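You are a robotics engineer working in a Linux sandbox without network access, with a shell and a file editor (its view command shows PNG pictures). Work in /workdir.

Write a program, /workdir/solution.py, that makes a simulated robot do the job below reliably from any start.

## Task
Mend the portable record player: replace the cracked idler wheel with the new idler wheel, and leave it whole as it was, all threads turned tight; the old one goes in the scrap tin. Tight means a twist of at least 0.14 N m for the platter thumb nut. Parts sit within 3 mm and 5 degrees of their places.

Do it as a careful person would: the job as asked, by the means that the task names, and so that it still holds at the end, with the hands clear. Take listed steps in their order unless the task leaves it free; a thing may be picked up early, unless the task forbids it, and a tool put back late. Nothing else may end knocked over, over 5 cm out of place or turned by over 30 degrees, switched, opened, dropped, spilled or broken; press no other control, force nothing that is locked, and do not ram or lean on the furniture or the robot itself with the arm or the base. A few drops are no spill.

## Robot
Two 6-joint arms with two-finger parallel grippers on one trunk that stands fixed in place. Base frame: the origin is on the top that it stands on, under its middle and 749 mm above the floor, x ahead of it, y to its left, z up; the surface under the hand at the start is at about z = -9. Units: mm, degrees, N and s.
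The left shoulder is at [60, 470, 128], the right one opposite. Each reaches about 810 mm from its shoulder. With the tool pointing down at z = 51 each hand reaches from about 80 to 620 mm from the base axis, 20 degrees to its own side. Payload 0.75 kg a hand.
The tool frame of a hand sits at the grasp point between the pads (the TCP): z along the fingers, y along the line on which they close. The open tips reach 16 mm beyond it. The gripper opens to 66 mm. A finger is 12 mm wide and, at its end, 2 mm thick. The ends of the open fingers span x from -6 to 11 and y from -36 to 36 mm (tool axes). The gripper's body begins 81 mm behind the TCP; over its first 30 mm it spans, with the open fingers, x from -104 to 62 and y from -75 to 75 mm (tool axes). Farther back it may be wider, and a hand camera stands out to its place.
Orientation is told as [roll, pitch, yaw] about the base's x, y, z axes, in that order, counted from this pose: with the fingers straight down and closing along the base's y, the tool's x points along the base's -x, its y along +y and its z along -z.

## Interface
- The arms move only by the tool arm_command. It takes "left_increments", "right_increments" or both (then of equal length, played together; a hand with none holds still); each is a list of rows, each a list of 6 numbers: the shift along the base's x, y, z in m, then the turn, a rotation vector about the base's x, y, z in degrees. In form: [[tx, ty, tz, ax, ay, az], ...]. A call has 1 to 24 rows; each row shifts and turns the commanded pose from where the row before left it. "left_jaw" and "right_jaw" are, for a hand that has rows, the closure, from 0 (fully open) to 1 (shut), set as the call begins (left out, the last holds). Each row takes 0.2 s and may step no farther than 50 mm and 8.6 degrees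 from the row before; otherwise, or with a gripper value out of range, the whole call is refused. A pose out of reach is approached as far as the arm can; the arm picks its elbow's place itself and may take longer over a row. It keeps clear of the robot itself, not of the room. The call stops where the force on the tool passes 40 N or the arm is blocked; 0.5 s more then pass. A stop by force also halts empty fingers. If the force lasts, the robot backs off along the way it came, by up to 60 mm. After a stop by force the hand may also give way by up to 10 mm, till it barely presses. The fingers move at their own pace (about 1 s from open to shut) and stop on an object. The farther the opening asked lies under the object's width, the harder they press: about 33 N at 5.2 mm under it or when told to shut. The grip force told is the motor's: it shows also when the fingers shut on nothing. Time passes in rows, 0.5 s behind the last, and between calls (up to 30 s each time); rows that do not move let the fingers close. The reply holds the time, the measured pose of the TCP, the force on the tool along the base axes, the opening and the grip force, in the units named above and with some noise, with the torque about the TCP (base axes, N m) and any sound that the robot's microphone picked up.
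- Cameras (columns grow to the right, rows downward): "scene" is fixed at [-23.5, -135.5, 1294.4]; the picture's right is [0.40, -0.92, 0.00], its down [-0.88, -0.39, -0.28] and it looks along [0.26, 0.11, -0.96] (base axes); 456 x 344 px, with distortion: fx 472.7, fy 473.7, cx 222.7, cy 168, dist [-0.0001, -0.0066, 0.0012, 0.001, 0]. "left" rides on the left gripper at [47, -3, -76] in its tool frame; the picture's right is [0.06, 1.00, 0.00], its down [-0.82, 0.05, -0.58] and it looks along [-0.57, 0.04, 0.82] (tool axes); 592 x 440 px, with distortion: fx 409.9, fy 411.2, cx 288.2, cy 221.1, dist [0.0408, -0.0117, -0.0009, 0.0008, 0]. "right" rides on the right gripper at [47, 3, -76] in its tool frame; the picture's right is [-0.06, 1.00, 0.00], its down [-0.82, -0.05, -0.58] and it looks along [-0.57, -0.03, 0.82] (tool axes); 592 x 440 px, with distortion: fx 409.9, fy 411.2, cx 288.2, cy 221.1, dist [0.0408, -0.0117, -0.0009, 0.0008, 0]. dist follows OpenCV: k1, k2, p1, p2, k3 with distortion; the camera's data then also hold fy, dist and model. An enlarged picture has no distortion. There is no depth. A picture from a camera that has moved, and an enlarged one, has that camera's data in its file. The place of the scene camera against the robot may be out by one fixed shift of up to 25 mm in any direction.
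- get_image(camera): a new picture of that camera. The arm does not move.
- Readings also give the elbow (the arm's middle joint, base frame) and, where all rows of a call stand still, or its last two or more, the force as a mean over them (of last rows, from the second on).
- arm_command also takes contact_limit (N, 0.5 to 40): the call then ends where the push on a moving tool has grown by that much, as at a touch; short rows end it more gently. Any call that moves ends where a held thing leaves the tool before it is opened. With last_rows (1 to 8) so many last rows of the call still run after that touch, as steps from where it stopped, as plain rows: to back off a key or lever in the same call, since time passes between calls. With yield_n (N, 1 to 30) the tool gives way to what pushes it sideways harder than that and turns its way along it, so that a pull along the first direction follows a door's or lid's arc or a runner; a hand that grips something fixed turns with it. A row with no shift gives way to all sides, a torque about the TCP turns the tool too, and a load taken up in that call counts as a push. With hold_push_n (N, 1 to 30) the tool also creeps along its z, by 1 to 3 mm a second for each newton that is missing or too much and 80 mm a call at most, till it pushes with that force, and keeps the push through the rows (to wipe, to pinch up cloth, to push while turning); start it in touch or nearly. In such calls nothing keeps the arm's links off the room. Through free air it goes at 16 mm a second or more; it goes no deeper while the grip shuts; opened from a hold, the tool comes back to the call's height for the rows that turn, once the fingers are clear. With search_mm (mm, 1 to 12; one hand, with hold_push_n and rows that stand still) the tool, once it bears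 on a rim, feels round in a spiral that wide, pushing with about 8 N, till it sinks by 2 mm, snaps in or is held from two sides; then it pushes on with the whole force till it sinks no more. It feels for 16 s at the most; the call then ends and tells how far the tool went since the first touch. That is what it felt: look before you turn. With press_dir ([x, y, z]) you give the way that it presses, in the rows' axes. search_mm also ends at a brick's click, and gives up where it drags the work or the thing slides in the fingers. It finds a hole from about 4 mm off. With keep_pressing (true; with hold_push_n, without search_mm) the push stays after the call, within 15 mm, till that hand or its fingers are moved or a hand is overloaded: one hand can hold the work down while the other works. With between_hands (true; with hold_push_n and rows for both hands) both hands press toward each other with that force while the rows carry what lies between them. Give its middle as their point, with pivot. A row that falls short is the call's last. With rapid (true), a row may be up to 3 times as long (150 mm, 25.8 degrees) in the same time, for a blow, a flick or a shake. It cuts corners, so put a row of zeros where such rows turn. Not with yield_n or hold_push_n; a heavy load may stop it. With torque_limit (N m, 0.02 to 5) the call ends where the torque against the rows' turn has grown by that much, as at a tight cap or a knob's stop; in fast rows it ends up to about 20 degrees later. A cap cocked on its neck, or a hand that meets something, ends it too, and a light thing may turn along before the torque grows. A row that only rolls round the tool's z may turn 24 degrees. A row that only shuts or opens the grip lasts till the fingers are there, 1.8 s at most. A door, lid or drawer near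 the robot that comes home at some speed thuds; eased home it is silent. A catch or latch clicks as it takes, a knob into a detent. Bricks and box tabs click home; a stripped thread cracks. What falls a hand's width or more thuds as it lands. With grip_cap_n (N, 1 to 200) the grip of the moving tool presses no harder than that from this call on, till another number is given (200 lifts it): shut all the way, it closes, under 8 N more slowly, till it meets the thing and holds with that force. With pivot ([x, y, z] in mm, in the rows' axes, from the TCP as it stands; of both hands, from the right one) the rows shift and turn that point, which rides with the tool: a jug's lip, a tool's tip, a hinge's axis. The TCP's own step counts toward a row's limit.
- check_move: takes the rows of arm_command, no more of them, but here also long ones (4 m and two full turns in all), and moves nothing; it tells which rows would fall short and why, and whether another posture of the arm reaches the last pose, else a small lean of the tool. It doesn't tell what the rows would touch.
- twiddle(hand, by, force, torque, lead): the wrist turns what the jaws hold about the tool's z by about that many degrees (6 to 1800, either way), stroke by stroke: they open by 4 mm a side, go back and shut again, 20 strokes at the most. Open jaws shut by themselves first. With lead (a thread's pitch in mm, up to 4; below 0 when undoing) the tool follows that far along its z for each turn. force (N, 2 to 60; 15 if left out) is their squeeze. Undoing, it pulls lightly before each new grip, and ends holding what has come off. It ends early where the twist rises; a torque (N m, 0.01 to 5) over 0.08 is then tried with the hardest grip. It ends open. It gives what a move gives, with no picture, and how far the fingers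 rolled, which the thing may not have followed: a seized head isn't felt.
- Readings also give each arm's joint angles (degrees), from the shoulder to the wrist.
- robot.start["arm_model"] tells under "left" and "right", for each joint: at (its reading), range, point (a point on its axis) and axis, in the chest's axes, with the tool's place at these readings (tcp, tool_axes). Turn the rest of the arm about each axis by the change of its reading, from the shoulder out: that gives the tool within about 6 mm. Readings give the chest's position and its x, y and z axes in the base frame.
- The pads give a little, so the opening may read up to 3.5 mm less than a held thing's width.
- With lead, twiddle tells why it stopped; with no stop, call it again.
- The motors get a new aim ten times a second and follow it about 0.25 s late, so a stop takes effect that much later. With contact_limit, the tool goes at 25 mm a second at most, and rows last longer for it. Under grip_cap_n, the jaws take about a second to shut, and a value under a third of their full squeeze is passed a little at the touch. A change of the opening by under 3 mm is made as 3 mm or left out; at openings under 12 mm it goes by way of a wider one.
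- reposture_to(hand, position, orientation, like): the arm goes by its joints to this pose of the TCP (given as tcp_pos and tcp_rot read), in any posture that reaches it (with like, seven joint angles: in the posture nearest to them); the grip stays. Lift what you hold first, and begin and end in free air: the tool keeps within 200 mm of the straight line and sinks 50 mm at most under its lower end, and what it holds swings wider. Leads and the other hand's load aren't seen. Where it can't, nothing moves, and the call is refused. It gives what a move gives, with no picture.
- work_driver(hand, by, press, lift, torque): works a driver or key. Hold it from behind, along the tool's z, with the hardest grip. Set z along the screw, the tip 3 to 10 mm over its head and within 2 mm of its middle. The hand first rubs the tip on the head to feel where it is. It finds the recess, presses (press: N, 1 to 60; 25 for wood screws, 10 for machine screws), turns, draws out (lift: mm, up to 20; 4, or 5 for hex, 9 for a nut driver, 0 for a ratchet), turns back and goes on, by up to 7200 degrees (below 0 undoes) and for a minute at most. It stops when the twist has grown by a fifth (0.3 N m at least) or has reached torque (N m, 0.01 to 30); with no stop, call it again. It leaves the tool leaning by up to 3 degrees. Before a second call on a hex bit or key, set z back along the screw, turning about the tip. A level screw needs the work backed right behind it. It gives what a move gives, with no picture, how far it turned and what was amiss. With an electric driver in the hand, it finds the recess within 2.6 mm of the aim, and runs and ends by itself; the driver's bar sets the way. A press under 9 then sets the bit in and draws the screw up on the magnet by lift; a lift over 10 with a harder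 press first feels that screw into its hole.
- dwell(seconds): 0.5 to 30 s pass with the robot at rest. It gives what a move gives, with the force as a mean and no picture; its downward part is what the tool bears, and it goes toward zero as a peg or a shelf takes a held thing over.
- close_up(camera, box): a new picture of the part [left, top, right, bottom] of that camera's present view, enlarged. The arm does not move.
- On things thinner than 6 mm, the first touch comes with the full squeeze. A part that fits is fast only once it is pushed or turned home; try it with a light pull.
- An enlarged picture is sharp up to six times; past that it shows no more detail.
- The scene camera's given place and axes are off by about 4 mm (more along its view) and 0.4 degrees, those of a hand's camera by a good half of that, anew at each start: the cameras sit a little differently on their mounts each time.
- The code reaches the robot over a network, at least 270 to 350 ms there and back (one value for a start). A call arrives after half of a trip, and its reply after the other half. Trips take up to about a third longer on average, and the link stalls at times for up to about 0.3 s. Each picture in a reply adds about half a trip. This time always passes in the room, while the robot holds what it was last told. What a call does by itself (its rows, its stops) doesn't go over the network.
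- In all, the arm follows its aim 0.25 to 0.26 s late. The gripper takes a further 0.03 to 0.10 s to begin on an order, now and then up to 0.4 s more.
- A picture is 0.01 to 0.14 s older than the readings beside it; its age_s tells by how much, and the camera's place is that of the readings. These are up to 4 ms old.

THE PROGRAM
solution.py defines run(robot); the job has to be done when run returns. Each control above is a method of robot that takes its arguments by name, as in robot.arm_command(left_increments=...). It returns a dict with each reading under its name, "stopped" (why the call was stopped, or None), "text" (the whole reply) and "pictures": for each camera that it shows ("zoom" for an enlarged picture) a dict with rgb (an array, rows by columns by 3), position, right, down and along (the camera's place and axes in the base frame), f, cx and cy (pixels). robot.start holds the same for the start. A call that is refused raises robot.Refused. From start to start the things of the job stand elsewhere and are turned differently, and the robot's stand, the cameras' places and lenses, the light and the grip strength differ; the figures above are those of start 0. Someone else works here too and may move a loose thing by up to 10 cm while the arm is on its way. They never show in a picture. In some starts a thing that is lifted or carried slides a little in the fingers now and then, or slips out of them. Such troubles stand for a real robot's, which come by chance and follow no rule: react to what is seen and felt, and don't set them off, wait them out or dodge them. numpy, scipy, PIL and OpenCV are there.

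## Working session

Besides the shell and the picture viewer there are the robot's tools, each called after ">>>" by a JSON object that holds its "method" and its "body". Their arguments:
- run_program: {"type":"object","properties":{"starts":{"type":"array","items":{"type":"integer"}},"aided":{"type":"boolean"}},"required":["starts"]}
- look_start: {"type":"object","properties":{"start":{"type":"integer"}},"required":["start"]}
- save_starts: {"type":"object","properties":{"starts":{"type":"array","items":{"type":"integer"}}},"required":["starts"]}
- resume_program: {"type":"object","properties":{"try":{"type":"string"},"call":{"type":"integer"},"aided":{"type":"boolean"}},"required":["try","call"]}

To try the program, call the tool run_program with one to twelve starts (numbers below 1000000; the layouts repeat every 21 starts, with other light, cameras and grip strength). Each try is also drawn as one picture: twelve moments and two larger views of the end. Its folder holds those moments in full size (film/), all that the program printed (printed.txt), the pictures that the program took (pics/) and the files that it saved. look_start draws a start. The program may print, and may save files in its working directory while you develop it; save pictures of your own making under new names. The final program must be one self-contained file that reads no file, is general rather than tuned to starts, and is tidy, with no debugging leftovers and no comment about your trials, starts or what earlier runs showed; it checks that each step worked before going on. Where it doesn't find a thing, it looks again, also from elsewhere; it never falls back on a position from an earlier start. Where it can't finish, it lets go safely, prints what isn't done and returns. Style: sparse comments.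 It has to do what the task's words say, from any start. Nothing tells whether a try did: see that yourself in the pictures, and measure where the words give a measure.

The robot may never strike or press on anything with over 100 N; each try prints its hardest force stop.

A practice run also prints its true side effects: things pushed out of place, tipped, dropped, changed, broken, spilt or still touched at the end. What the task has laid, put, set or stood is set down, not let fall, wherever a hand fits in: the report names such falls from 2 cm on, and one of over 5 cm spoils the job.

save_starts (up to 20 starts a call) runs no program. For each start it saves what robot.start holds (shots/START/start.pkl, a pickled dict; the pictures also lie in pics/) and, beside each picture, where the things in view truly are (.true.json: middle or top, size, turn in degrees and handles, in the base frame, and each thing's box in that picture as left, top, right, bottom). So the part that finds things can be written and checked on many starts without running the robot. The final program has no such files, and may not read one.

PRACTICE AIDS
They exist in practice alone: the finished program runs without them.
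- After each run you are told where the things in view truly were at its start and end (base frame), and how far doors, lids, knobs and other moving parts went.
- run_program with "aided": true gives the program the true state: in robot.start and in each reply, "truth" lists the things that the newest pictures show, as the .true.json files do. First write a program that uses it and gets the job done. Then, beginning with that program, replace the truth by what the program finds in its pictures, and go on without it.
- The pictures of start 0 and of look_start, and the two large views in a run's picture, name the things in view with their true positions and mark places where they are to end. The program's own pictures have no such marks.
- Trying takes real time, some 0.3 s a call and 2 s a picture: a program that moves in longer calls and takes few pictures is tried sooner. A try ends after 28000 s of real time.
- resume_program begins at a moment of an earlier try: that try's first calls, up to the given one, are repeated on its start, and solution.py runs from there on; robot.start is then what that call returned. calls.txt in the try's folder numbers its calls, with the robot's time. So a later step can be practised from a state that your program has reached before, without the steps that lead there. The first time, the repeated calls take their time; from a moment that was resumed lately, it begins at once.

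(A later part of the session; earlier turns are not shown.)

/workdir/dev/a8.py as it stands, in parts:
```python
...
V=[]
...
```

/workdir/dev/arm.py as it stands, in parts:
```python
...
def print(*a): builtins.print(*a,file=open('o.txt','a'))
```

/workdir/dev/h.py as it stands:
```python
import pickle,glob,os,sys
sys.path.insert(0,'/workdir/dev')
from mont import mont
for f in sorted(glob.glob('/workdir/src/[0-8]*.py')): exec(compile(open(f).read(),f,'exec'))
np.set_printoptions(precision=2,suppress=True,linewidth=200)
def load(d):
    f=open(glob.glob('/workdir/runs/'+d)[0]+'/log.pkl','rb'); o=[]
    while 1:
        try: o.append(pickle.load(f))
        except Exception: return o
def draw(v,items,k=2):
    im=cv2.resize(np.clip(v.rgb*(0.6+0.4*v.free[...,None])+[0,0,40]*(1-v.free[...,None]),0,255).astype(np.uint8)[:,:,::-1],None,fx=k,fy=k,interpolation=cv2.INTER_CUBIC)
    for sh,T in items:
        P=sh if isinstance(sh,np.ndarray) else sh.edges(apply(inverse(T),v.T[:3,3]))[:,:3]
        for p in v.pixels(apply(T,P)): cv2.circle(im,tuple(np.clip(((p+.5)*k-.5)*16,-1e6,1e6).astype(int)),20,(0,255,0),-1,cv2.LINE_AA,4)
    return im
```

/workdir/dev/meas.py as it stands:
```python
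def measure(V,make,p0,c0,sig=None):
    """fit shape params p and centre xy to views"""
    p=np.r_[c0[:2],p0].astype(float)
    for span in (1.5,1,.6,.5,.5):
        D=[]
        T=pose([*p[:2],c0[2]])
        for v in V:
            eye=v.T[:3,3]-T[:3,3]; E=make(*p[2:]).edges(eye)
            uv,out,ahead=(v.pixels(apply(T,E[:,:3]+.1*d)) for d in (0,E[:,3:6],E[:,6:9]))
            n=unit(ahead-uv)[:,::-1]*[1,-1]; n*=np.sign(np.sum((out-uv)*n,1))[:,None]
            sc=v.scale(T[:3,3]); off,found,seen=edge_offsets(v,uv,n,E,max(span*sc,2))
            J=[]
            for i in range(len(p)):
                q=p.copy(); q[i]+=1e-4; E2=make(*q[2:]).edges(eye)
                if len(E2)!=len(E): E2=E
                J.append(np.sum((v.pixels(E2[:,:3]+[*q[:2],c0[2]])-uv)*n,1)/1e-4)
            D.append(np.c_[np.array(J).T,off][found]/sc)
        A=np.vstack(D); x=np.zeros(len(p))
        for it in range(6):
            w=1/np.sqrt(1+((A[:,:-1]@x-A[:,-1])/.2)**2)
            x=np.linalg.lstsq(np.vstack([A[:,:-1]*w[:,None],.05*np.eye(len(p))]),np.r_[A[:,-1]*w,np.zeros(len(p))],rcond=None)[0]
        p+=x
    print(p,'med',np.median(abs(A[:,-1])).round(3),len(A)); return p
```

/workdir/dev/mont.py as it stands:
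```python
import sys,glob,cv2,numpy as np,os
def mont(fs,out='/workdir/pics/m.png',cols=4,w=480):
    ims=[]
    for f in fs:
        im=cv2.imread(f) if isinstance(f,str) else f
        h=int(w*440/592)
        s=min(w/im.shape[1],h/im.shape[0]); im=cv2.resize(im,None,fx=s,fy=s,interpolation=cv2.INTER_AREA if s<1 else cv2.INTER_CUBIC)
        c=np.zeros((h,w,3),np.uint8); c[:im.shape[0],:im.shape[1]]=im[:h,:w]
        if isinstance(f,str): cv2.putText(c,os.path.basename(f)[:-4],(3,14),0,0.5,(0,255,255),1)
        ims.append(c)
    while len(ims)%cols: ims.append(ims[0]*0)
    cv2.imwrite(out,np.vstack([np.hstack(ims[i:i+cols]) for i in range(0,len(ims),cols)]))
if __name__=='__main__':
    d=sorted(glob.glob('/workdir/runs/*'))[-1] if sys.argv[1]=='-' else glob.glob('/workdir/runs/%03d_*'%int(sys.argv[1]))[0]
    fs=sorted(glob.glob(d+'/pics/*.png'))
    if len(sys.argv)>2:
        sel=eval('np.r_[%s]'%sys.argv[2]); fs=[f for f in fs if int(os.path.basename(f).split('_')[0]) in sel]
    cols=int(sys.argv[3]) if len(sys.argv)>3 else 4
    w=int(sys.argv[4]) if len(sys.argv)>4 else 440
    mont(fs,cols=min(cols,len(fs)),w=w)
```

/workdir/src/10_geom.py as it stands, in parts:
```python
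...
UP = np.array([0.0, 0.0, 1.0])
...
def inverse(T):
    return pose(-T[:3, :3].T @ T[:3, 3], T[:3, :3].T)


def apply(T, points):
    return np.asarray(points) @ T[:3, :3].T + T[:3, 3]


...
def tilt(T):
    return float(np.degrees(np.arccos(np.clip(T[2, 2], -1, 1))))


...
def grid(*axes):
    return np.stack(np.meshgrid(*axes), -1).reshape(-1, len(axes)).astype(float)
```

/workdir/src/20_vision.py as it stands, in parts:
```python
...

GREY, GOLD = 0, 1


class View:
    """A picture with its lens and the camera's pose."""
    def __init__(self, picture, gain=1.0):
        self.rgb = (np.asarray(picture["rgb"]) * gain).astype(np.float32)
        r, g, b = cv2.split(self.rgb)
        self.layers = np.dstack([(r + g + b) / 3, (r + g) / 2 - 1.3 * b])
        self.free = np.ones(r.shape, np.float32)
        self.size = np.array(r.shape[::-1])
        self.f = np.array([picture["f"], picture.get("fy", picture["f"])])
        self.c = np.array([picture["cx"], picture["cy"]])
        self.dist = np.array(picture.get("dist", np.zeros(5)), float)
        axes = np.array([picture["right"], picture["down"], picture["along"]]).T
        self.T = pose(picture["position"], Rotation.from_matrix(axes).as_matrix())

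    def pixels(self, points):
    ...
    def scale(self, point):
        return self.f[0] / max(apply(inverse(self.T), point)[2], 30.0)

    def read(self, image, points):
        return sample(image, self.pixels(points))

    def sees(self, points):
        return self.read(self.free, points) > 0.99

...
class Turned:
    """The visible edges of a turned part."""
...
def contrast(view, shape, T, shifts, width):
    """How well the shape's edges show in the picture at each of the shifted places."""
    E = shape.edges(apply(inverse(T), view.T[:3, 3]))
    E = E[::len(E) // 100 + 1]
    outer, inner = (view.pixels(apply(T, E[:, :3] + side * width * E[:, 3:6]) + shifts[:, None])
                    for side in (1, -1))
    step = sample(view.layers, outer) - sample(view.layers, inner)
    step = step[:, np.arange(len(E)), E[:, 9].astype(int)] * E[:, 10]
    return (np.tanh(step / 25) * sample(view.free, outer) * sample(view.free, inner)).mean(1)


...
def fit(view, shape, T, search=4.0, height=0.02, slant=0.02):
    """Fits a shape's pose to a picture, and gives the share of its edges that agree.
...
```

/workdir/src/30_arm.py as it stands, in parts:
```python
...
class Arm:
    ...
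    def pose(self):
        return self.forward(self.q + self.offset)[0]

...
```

```bash
cd /workdir && cat > dev/tr.py <<'EOF'
import json,glob,sys,pickle
for n in map(int,sys.argv[1:]):
    th={}
    for f in glob.glob('/workdir/shots/%d/pics/*.true.json'%n):
        for t in json.load(open(f))['things']: th[t['name']]=t
    def g(k):
        t=th.get(k); return '-' if t is None else '%s %d'%([int(x) for x in t['centre']],t['yaw'])
    s=pickle.load(open('/workdir/shots/%d/start.pkl'%n,'rb'))
    print(n,'P',g('turntable platter'),'W',g('new idler wheel'),'T',g('scrap tin'),'B',g('record player project board'),s['left_tcp_pos'],s['right_tcp_pos'])
EOF
python3 dev/tr.py 1 22 43 64 10 31 52 8 29 0 2 3 9 19 11
```

```text
1 P [370, 7, 91] -102 W [328, -267, 20] -87 T [466, -297, 19] -86 B [371, -23, 10] -86 [288.6, 35.3, 271.4] [333.8, -252.2, 272.5]
22 P [370, 7, 88] -102 W [328, -267, 17] -87 T [466, -297, 16] -86 B [371, -23, 7] -86 [289.2, 29.4, 268.4] [387.5, -330.5, 269.4]
43 P [370, 7, 83] -102 W [328, -267, 12] -87 T [466, -297, 11] -86 B [371, -23, 2] -86 [286.8, 47.8, 263.1] [320.3, -269.3, 264.2]
64 P [370, 7, 91] -102 W [328, -267, 21] -87 T [466, -297, 20] -86 B [371, -23, 11] -86 [288.4, 36.5, 271.2] [329.9, -257.4, 273.2]
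10 P [358, -4, 90] -81 W [314, -231, 19] -89 T [451, -266, 18] -88 B [365, 11, 9] -88 [285.1, 54.3, 270.1] [336.0, -295.7, 271.2]
31 P [358, -4, 86] -81 W [314, -231, 16] -89 T [451, -266, 15] -88 B [365, 11, 6] -88 [285.0, 54.1, 266.8] [322.3, -266.9, 267.6]
52 P [358, -4, 84] -81 W [314, -231, 13] -89 T [451, -266, 12] -88 B [365, 11, 3] -88 [286.7, 45.2, 264.0] [325.2, -263.5, 264.7]
8 P [374, 20, 90] -112 W [291, -245, 19] -94 T [283, -340, 18] -91 B [362, -8, 9] -93 [286.6, 46.6, 270.0] [314.6, -276.3, 271.3]
29 P [374, 20, 82] -112 W [291, -245, 11] -94 T [283, -340, 10] -91 B [362, -8, 1] -93 [345.3, 82.6, 262.5] [338.0, -246.8, 263.6]
0 P [348, 122, 83] -100 W [281, -180, 12] -95 T [369, -198, 11] -89 B [356, 56, 2] -94 [332.7, 122.2, 263.8] [275.1, -91.9, 298.3]
2 P [376, 164, 84] -101 W [306, -227, 13] -90 T [442, -265, 12] -89 B [362, 14, 3] -89 [314.9, 163.0, 264.5] [341.1, -95.2, 264.5]
3 P [361, 77, 91] -93 W [296, -293, 20] -90 T [432, -329, 19] -88 B [349, -52, 10] -88 [278.8, 83.0, 271.4] [287.3, -208.2, 311.9]
9 P [378, -56, 92] -84 W [289, -297, 21] -96 T [420, -348, 20] -95 B [369, -63, 11] -95 [300.6, 470.3, 325.3] [268.8, -321.3, 351.7]
19 P [367, -21, 82] -86 W [284, -254, 12] -92 T [419, -295, 11] -90 B [346, -14, 2] -90 [395.9, 469.8, 258.6] [363.4, -271.0, 263.6]
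11 P [331, 106, 84] -66 W [311, -300, 13] -85 T [281, -196, 12] 34 B [345, -55, 3] -84 [332.9, 122.5, 263.7] [299.7, -189.8, 265.2]
```

```bash
cd /workdir && cat >> dev/h.py <<'EOF'
def views(d):
    f=open(sorted(glob.glob('/workdir/runs/'+d))[-1]+'/views.pkl','rb'); o=[]
    while 1:
        try: x=pickle.load(f)
        except Exception: return o
        v=View(dict(rgb=x['rgb'],f=1,cx=0,cy=0,right=[1,0,0],down=[0,1,0],along=[0,0,1],position=[0,0,0]),x['gain'])
        x.pop('rgb'); v.__dict__.update(x); v.free=v.free.astype(np.float32); o.append(v)
def crop(v,items,p,half,k=4):
    im=draw(v,items,k); u=(v.pixels(np.array(p,float))*k).astype(int); h=int(half*v.scale(np.array(p,float))*k)
    return cv2.getRectSubPix(im,(int(2.69*h),2*h),(float(u[0]),float(u[1])))
EOF
cd dev && cat > b3.py <<'EOF'
exec(open('a8.py').read().split("if __name__")[0]); exec(open('meas.py').read())
A=views('016*'); B=views('013*'); C=views('014*')
NU=Turned([],[(12.9,0.2,13.8,GOLD,-1)]); WH=Turned([(13.4,8,GOLD,-1)],[(20,0.3,7.7,GREY,1)])
ims=[]
for v in (V[0],V[1],A[-1],C[-1]):
    T,s=fit(v,NU,pose(apply(v.tool,[0,0,19.5])),4,2,3); print(apply(inverse(v.tool),T[:3,3]),tilt(T),s); ims.append(crop(v,[(NU,T)],T[:3,3]+UP*7,20))
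v=A[-2]; T,s=fit(v,NU,pose([290,399,-1.7]),4,2,3); print(T[:3,3],s); ims.append(crop(v,[(NU,T)],T[:3,3]+UP*7,20))
v=B[1]; T,s=fit(v,WH,pose(apply(v.tool,[0,0,17])),4,2,3); ims.append(crop(v,[(WH,T)],T[:3,3]+UP*4,25))
mont(ims,cols=3,w=620)
EOF
python3 b3.py
```

```text
[337.06 125.15  82.79]
[-0.04 -0.36 21.41] 0.9961487903090089 0.46774193548387094
[ 0.3  -0.15 20.86] 0.8639257421701135 0.5483870967741935
[-0.32 -0.12 21.26] 0.4976044799378667 0.9375
[-0.71 -0.1  20.21] 0.47295513886469315 0.9
[290.63 399.11  -3.08] 0.8548387096774194
```

View /workdir/pics/m.png

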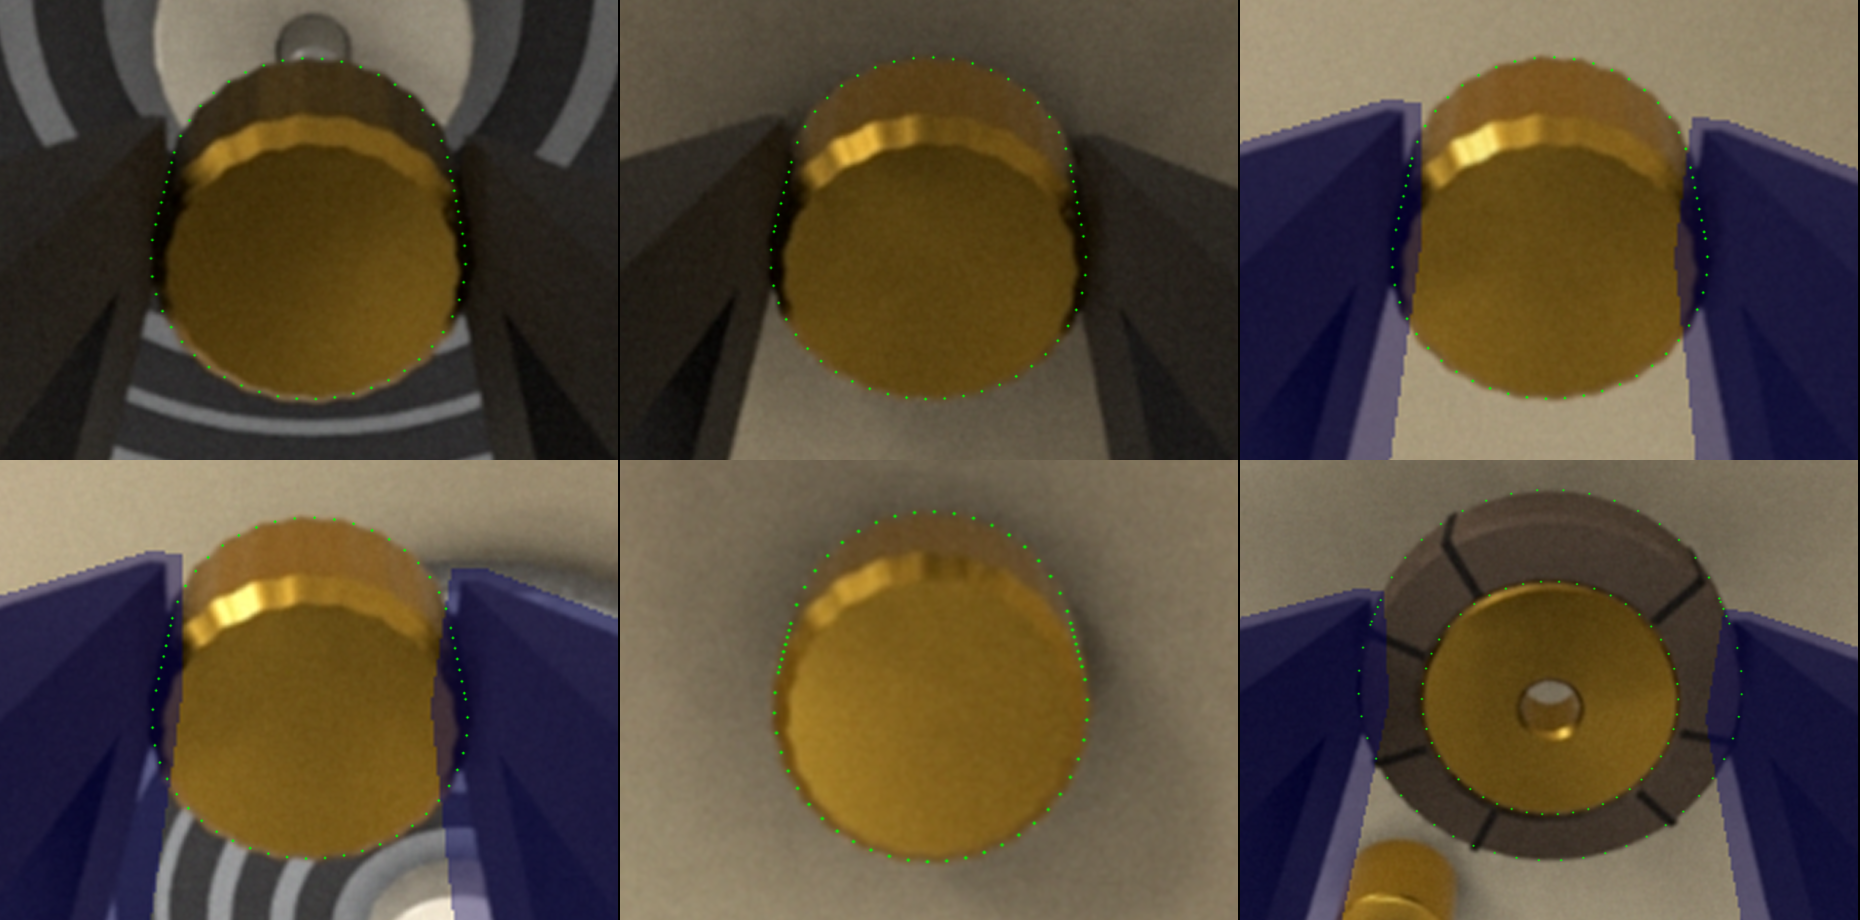

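```bash
cd /workdir && ls runs | tail -3 && cat src/30_arm.py | sed -n 95,220p; cd dev && cat > b4.py <<'EOF'
exec(open('a8.py').read().split("if __name__")[0]); exec(open('meas.py').read())
A=views('016*'); B=views('013*'); C=views('014*')
for r,a,b in((12.9,.2,13.8),(12.7,1,13),(12.7,0,13),(12.6,1,13.2)):
    NU=Turned([],[(r,a,b,GOLD,-1)]); print(r,a,b)
    for v in (A[-1],C[-1]):
        T,s=fit(v,NU,pose(apply(v.tool,[0,0,19.5])),4,2.4,1); print('  held',apply(inverse(v.tool),T[:3,3]),round(tilt(T),1),round(s,2))
    for v in (A[-2],A[-3],C[-2],V[2]):
        T,s=fit(v,NU,pose([290,399,-1.7]),4,2.4,.02); print('  board',T[:3,3],round(s,2))
w=np.array([297.6,163.9,66.3])
I=[V[i] for i in(7,8,9,10,11,13,14)]+[B[0]]
measure(I,lambda r,z:Turned([(r,z,GOLD,-1)]),[13.3,8],w)
measure(I,lambda r,a,b:Turned([],[(r,a,b,GREY,1)]),[20,1,7],w)
print('post'); I=B[4:10]
measure(I,lambda r,a,b:Turned([],[(r,a,b,GOLD,1)],[(2.6,0,10)]),[7,-2,0],w)
measure(I,lambda r,b:Turned([],[(r,7,b,GOLD,1)]),[2.5,9],w)
print('capstan');measure(I,lambda r,a,b:Turned([],[(r,a,b,GOLD,-1)]),[4,-3,8],np.array([320,174.7,66.3]))
print('collar');measure(I[::2],lambda r,a,b:Turned([],[(r,a,b,GOLD,-1)],[(3.75,11,40)]),[8.7,-3,11],np.array([337.1,125.3,66.3]))
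EOF
python3 b4.py
```

```text
015_start0
016_start0
017_start0
                like=np.insert(np.degrees(self.command), 2, 0).tolist()))
        except self.robot.Refused:
            self.command = self.q

    def send(self, commands, **options):
        """Plays joint commands as rows, and tells why they were cut short, if they were."""
        poses = [self.forward(q)[0] for q in [self.command] + list(commands)]
        rows = [np.r_[(B[:3, 3] - A[:3, 3]) / 1000, np.degrees(turn_of(B[:3, :3] @ A[:3, :3].T))].tolist()
                for A, B in zip(poses, poses[1:])]
        for first in range(0, len(rows), 24):
            options[f"{self.side}_increments"] = rows[first:first + 24]
            self.note(self.robot.arm_command(**options))
            why = self.reply["stopped"] or ("out of reach" if "out of reach" in self.reply["text"] else None)
            if why:
                self.anchor()
                return why
        self.command = commands[-1]
        return None

    def jaws(self, width, force=200):
        self.send([self.command] * 5, **{f"{self.side}_jaw": 1 - width / OPEN, "grip_cap_n": force})
        return self.reading("opening")

    def move(self, goal, step=30.0, **options):
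        """Goes to the goal along a straight line."""
        start, end = self.pose, self.joints_for(goal)
        count = int(max(np.linalg.norm(goal[:3, 3] - start[:3, 3]) / step,
                        np.abs(end - self.q)[3:].sum() / 0.2,
                        np.linalg.norm(turn_of(goal[:3, :3] @ start[:3, :3].T)) / 0.1)) + 1
        commands, last, lead, q = [], self.q, self.command - self.q, self.q
        for part in np.arange(1, count + 1) / count:
            R = self.forward(self.q + self.offset + part * (end - self.q))[0][:3, :3]
            q = self.joints_for(pose(start[:3, 3] + part * (goal[:3, 3] - start[:3, 3]), R), q)
            low, high = self.band(q)
            moving = np.abs(q - last) > np.radians(0.04)
            wanted = np.where(moving, np.where(q > last, high, low), lead)
            if np.abs(wanted - lead).max() > np.radians(1):
                commands.append(last + lead + 0.85 * (wanted - lead))
            last, lead = np.where(moving, q, last), wanted
            commands.append(last + lead)
        return self.send(commands, **options)

    def creep(self, point, **options):
        """One small step toward a point."""
        shift = (point - self.tcp) * [0.7, 0.7, 1.0]
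        count = int(np.linalg.norm(shift) / 4) + 1
        end = self.solve(shifted(self.forward(self.command)[0], shift), self.command)
        return self.send(np.linspace(self.command, end, count + 1)[1:], **options)

    def settle(self, point, tolerance):
        for _ in range(7):
            if apart(self.tcp, point) < tolerance and self.tcp[2] < point[2] + 1.5:
                break
            self.creep(point)

    def lower(self, point, beyond=3.0):
        """Goes on down to the point till the tool bears on something; gives the height left."""
        free = np.clip(self.reading("ft_force")[2], 4.0, 8.0)
        for _ in range(40):
            left = self.tcp[2] - point[2]
            if left < 1 - beyond:
                break
            self.creep(point + UP * (left - 2.0))
            if self.tcp[2] - point[2] > left - 1.0 and self.reading("ft_force")[2] > free + 4:
                break
        return self.tcp[2] - point[2]

    def relax(self):
        self.send([self.q + self.band(self.q).mean(0)])

    @property
    def roll(self):
        """The wrist's roll in degrees, counted anticlockwise from above."""
        return np.degrees(self.q[5]) * np.sign(self.axes[5, 2])

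    def roll_to(self, angle, step=20.0, **options):
        end = np.r_[self.command[:5], np.radians(angle) * np.sign(self.axes[5, 2])]
        count = int(np.degrees(abs(end[5] - self.command[5])) / step) + 1
        return self.send(np.linspace(self.command, end, count + 1)[1:], **options)

    def look(self, box=None):
        if box is None:
            picture = self.robot.get_image(camera=self.side)["pictures"][self.side]
        else:
            picture = self.robot.close_up(camera=self.side, box=box)["pictures"]["zoom"]
        view = View(picture, self.gain)
        self.q = self.solve(view.T @ inverse(self.given_mount), self.q)
        view.T = self.pose @ self.mount
        for side in (-1, 1):
            view.hide(apply(self.pose, finger(side, self.reading("opening"), [-1.5, 62], 1.0)))
        return view

[337.06 125.15  82.79]
12.9 0.2 13.8
  held [-0.41 -0.15 21.35] 0.0 0.94
  held [-0.75 -0.1  20.24] 0.1 0.87
  board [290.57 399.14  -3.42] 0.82
  board [290.45 399.14  -3.57] 0.82
  board [290.62 399.23  -3.42] 0.73
  board [290.68 399.51  -3.27] 0.82
12.7 1 13
  held [ 1.05 -0.21 18.36] 0.0 0.97
  held [ 0.76 -0.22 17.2 ] 0.0 0.87
  board [289.69 399.36  -0.63] 0.83
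  board [289.61 399.33  -0.74] 0.87
  board [289.86 399.41  -0.81] 0.82
  board [289.94 399.72  -0.53] 0.83
12.7 0 13
  held [ 0.45 -0.2  19.14] 0.1 0.94
  held [ 0.13 -0.18 18.01] 0.1 0.83
  board [290.   399.27  -1.18] 0.83
  board [289.87 399.26  -1.23] 0.87
  board [290.13 399.32  -1.33] 0.78
  board [290.17 399.65  -0.96] 0.83
12.6 1 13.2
  held [ 1.23 -0.23 18.17] 0.0 0.97
  held [ 0.92 -0.24 17.04] 0.0 0.87
  board [289.48 399.41  -0.18] 0.87
  board [289.39 399.37  -0.25] 0.87
  board [289.65 399.45  -0.37] 0.82
  board [289.74 399.77  -0.01] 0.83
[297.58 163.87  13.35   7.74] med 0.143 358
[297.68 163.94  20.08   0.55   7.64] med 0.175 346
postTraceback (most recent call last):
  File "/workdir/dev/b4.py", line 14, in <module>
    measure(I,lambda r,a,b:Turned([],[(r,a,b,GOLD,1)],[(2.6,0,10)]),[7,-2,0],w)
    ~~~~~~~^^^^^^^^^^^^^^^^^^^^^^^^^^^^^^^^^^^^^^^^^^^^^^^^^^^^^^^^^^^^^^^^^^^^
  File "<string>", line 8, in measure
  File "/workdir/src/20_vision.py", line 89, in edges
    rows.append(edge_rows(line, out, UP, layer, sign))
                ~~~~~~~~~^^^^^^^^^^^^^^^^^^^^^^^^^^^^
  File "/workdir/src/20_vision.py", line 64, in edge_rows
    columns = [np.broadcast_to(c, (len(points), len(np.atleast_2d(c)[0])))
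                                                    ~~~~~~~~~~~~~~~~^^^
IndexError: index 0 is out of bounds for axis 0 with size 0
```

```bash
cd /workdir && python3 - <<'EOF'
s=open('src/20_vision.py').read()
s=s.replace("GREY, GOLD = 0, 1\n","GREY, GOLD, YELLOW, BLUE = range(4)\nLAYERS = np.float32([[0.33, 0.33, 0.33], [0.5, 0.5, -1.3], [0.5, 0.5, -0.6], [0, 0, 1]])\n")
s=s.replace('''        r, g, b = cv2.split(self.rgb)
        self.layers = np.dstack([(r + g + b) / 3, (r + g) / 2 - 1.3 * b])
        self.free = np.ones(r.shape, np.float32)
        self.size = np.array(r.shape[::-1])
''','''        self.layers = self.rgb @ LAYERS.T
        self.free = np.ones(self.rgb.shape[:2], np.float32)
''')
s=s.replace('''    columns = [np.broadcast_to(c, (len(points), len(np.atleast_2d(c)[0])))
               for c in (points, outward, along, [layer, sign])]
    return np.hstack(columns)''','''    return np.hstack([np.broadcast_to(c, (len(points), np.shape(c)[-1]))
                      for c in (points, outward, along, [layer, sign])])''')
s=s.replace("E = E[::len(E) // 100 + 1]","E = E[np.linspace(0, len(E) - 1, min(len(E), 70)).astype(int)]")
s+='''
def scan(view, shape, places, count=4):
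    """The few of the places where the shape shows best."""
    places = places[view.sees(places)]
    score = np.zeros(len(places))
    tiles = (places // 70) @ [1, 100, 10000]
    for tile in np.unique(tiles):
        chosen = tiles == tile
        middle = places[chosen].mean(0)
        score[chosen] = contrast(view, shape, pose(middle), places[chosen] - middle, 2.5)
    best = []
    while len(best) < count and np.any(score > 0.15):
        best.append(places[np.argmax(score)])
        score[np.linalg.norm(places - best[-1], axis=1) < 15] = 0
    return best

'''
open('src/20_vision.py','w').write(s)
EOF
cd dev; python3 b4.py | tail -6; cat > b5.py <<'EOF'
exec(open('h.py').read())
import json,time
RINGS=[(r,16.5,GREY,s) for a in(27,41,55,67) for r,s in((a,-1),(a+9,1))]
PL=Turned(RINGS,[],[(19,16,30)])
for n in list(range(20))+[22,29,31]:
    s=pickle.load(open('../shots/%d/start.pkl'%n,'rb'))
    th={t['name']:t for f in glob.glob('../shots/%d/pics/*.true.json'%n) for t in json.load(open(f))['things']}
    c=np.array(th['turntable platter']['centre'])-[0,0,15]
    for side in('left','right'):
        v=View(s['pictures'][side]); t=time.time()
        C=scan(v,PL,grid(np.arange(120,580,3),np.arange(-450,450,3),[70]),2)
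        o=[fit(v,PL,pose(p),4,25,6) for p in C]
        print(n,side,round(time.time()-t,1),[((T[:3,3]-c).round().tolist(),round(tilt(T),1),round(float(sh),2)) for T,sh in o])
EOF
python3 b5.py
```

```text
[297.62 163.74   6.44  -0.57   0.04] med 0.223 102
[297.72 163.76   1.39  10.48] med 0.247 109
capstan
[319.99 174.65   3.84  -2.6    8.33] med 0.186 174
collar
[337.19 125.38   8.64  -2.69  10.75] med 0.139 119
0 left 0.2 [([4.0, -18.0, -2.0], 3.7, 1.0), ([5.0, -31.0, -0.0], 2.2, 0.17)]
0 right 0.2 [([5.0, -3.0, 5.0], 2.8, 0.58), ([148.0, -158.0, 10.0], 0.4, 0.13)]
1 left 0.2 [([7.0, 0.0, -2.0], 1.7, 0.95), ([-4.0, -6.0, -5.0], 3.5, 0.17)]
1 right 0.2 [([185.0, -194.0, -8.0], 2.8, 0.19), ([192.0, -134.0, -6.0], 0.5, 0.13)]
2 left 0.2 [([6.0, 6.0, 2.0], 2.6, 0.99), ([9.0, -7.0, 2.0], 4.0, 0.17)]
2 right 0.2 [([200.0, -329.0, -5.0], 0.9, 0.11), ([169.0, -192.0, 5.0], 2.5, 0.12)]
3 left 0.2 [([-13.0, 9.0, -7.0], 3.9, 0.99), ([-14.0, -5.0, -7.0], 1.7, 0.15)]
3 right 0.2 [([207.0, -142.0, 1.0], 3.6, 0.09), ([131.0, -148.0, -7.0], 1.3, 0.11)]
4 left 0.2 [([8.0, 18.0, -3.0], 3.6, 1.0), ([7.0, 31.0, 1.0], 3.6, 0.18)]
4 right 0.2 [([190.0, -274.0, -27.0], 2.0, 0.14), ([189.0, -278.0, -9.0], 2.1, 0.13)]
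5 left 0.2 [([-5.0, -8.0, 1.0], 2.9, 1.0), ([50.0, -98.0, -5.0], 1.0, 0.11)]
5 right 0.2 [([199.0, -188.0, -3.0], 1.9, 0.11), ([166.0, -267.0, 19.0], 1.0, 0.15)]
6 left 0.2 [([5.0, -2.0, -2.0], 1.0, 0.99), ([8.0, -15.0, -1.0], 4.1, 0.21)]
6 right 0.2 [([180.0, -118.0, -6.0], 2.3, 0.12), ([181.0, -170.0, -7.0], 2.2, 0.12)]
7 left 0.2 [([-2.0, 22.0, -1.0], 3.4, 0.99), ([-13.0, 27.0, -5.0], 1.0, 0.2)]
7 right 0.2 [([199.0, -357.0, -20.0], 1.1, 0.14), ([156.0, -195.0, 13.0], 0.1, 0.09)]
8 left 0.2 [([-4.0, 11.0, -2.0], 2.5, 0.99), ([33.0, 0.0, -19.0], 1.4, 0.11)]
8 right 0.2 [([153.0, -236.0, -14.0], 3.2, 0.13), ([143.0, -264.0, 3.0], 0.7, 0.13)]
9 left 0.1 []
9 right 0.2 [([12.0, -31.0, -20.0], 3.7, 0.54), ([188.0, -238.0, 2.0], 1.7, 0.19)]
10 left 0.2 [([-8.0, -23.0, 4.0], 4.5, 0.83), ([11.0, -46.0, -7.0], 3.3, 0.09)]
10 right 0.1 [([40.0, -139.0, -13.0], 1.9, 0.07)]
11 left 0.2 [([-10.0, -1.0, 3.0], 2.7, 1.0), ([128.0, 17.0, 6.0], 1.0, 0.11)]
11 right 0.2 [([148.0, -163.0, 17.0], 1.5, 0.08), ([236.0, -214.0, 2.0], 1.3, 0.16)]
12 left 0.2 [([-7.0, -17.0, 0.0], 3.2, 0.99), ([7.0, -18.0, 1.0], 1.9, 0.15)]
12 right 0.2 [([205.0, -369.0, -6.0], 2.7, 0.13), ([223.0, -279.0, -19.0], 2.1, 0.11)]
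13 left 0.2 [([11.0, 11.0, -7.0], 2.9, 0.97), ([-1.0, 18.0, -7.0], 0.7, 0.15)]
13 right 0.2 [([209.0, -178.0, -16.0], 2.7, 0.15), ([173.0, -165.0, -5.0], 1.8, 0.12)]
14 left 0.2 [([12.0, 6.0, -5.0], 2.2, 0.96), ([14.0, -9.0, -7.0], 2.3, 0.2)]
14 right 0.2 [([157.0, -177.0, -7.0], 2.5, 0.13), ([152.0, -169.0, 14.0], 1.8, 0.15)]
15 left 0.2 [([-12.0, 7.0, -5.0], 3.2, 0.91), ([5.0, 7.0, -12.0], 2.1, 0.16)]
15 right 0.2 [([203.0, -177.0, -15.0], 1.5, 0.11), ([214.0, -195.0, -22.0], 3.0, 0.12)]
16 left 0.3 [([0.0, 4.0, -1.0], 0.7, 0.98), ([-8.0, -23.0, -3.0], 2.2, 0.1)]
16 right 0.2 [([166.0, -230.0, -8.0], 1.8, 0.14), ([212.0, -152.0, 13.0], 1.3, 0.13)]
17 left 0.2 [([3.0, 2.0, -3.0], 0.7, 0.98), ([63.0, 65.0, 0.0], 1.9, 0.13)]
17 right 0.2 [([150.0, -262.0, -6.0], 2.3, 0.11), ([221.0, -205.0, -7.0], 1.2, 0.14)]
18 left 0.3 [([-7.0, 1.0, -3.0], 2.6, 1.0), ([3.0, -3.0, 4.0], 4.4, 0.19)]
18 right 0.2 [([152.0, -266.0, -11.0], 1.7, 0.13), ([124.0, -172.0, -1.0], 0.5, 0.11)]
19 left 0.1 []
19 right 0.2 [([186.0, -124.0, 18.0], 1.1, 0.1), ([190.0, -210.0, 1.0], 0.6, 0.15)]
22 left 0.2 [([7.0, -2.0, -0.0], 1.9, 0.96), ([-6.0, 5.0, -1.0], 2.0, 0.18)]
22 right 0.1 [([61.0, -255.0, 1.0], 2.5, 0.05)]
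29 left 0.2 [([-5.0, 13.0, -4.0], 3.3, 0.95), ([151.0, 24.0, 22.0], 0.7, 0.09)]
29 right 0.2 [([178.0, -224.0, -13.0], 3.0, 0.13), ([178.0, -238.0, -0.0], 0.9, 0.13)]
31 left 0.2 [([-11.0, -20.0, 4.0], 4.1, 0.8), ([7.0, -42.0, -5.0], 2.6, 0.13)]
31 right 0.2 [([177.0, -133.0, 8.0], 2.3, 0.14), ([130.0, -130.0, -6.0], 0.1, 0.09)]
```

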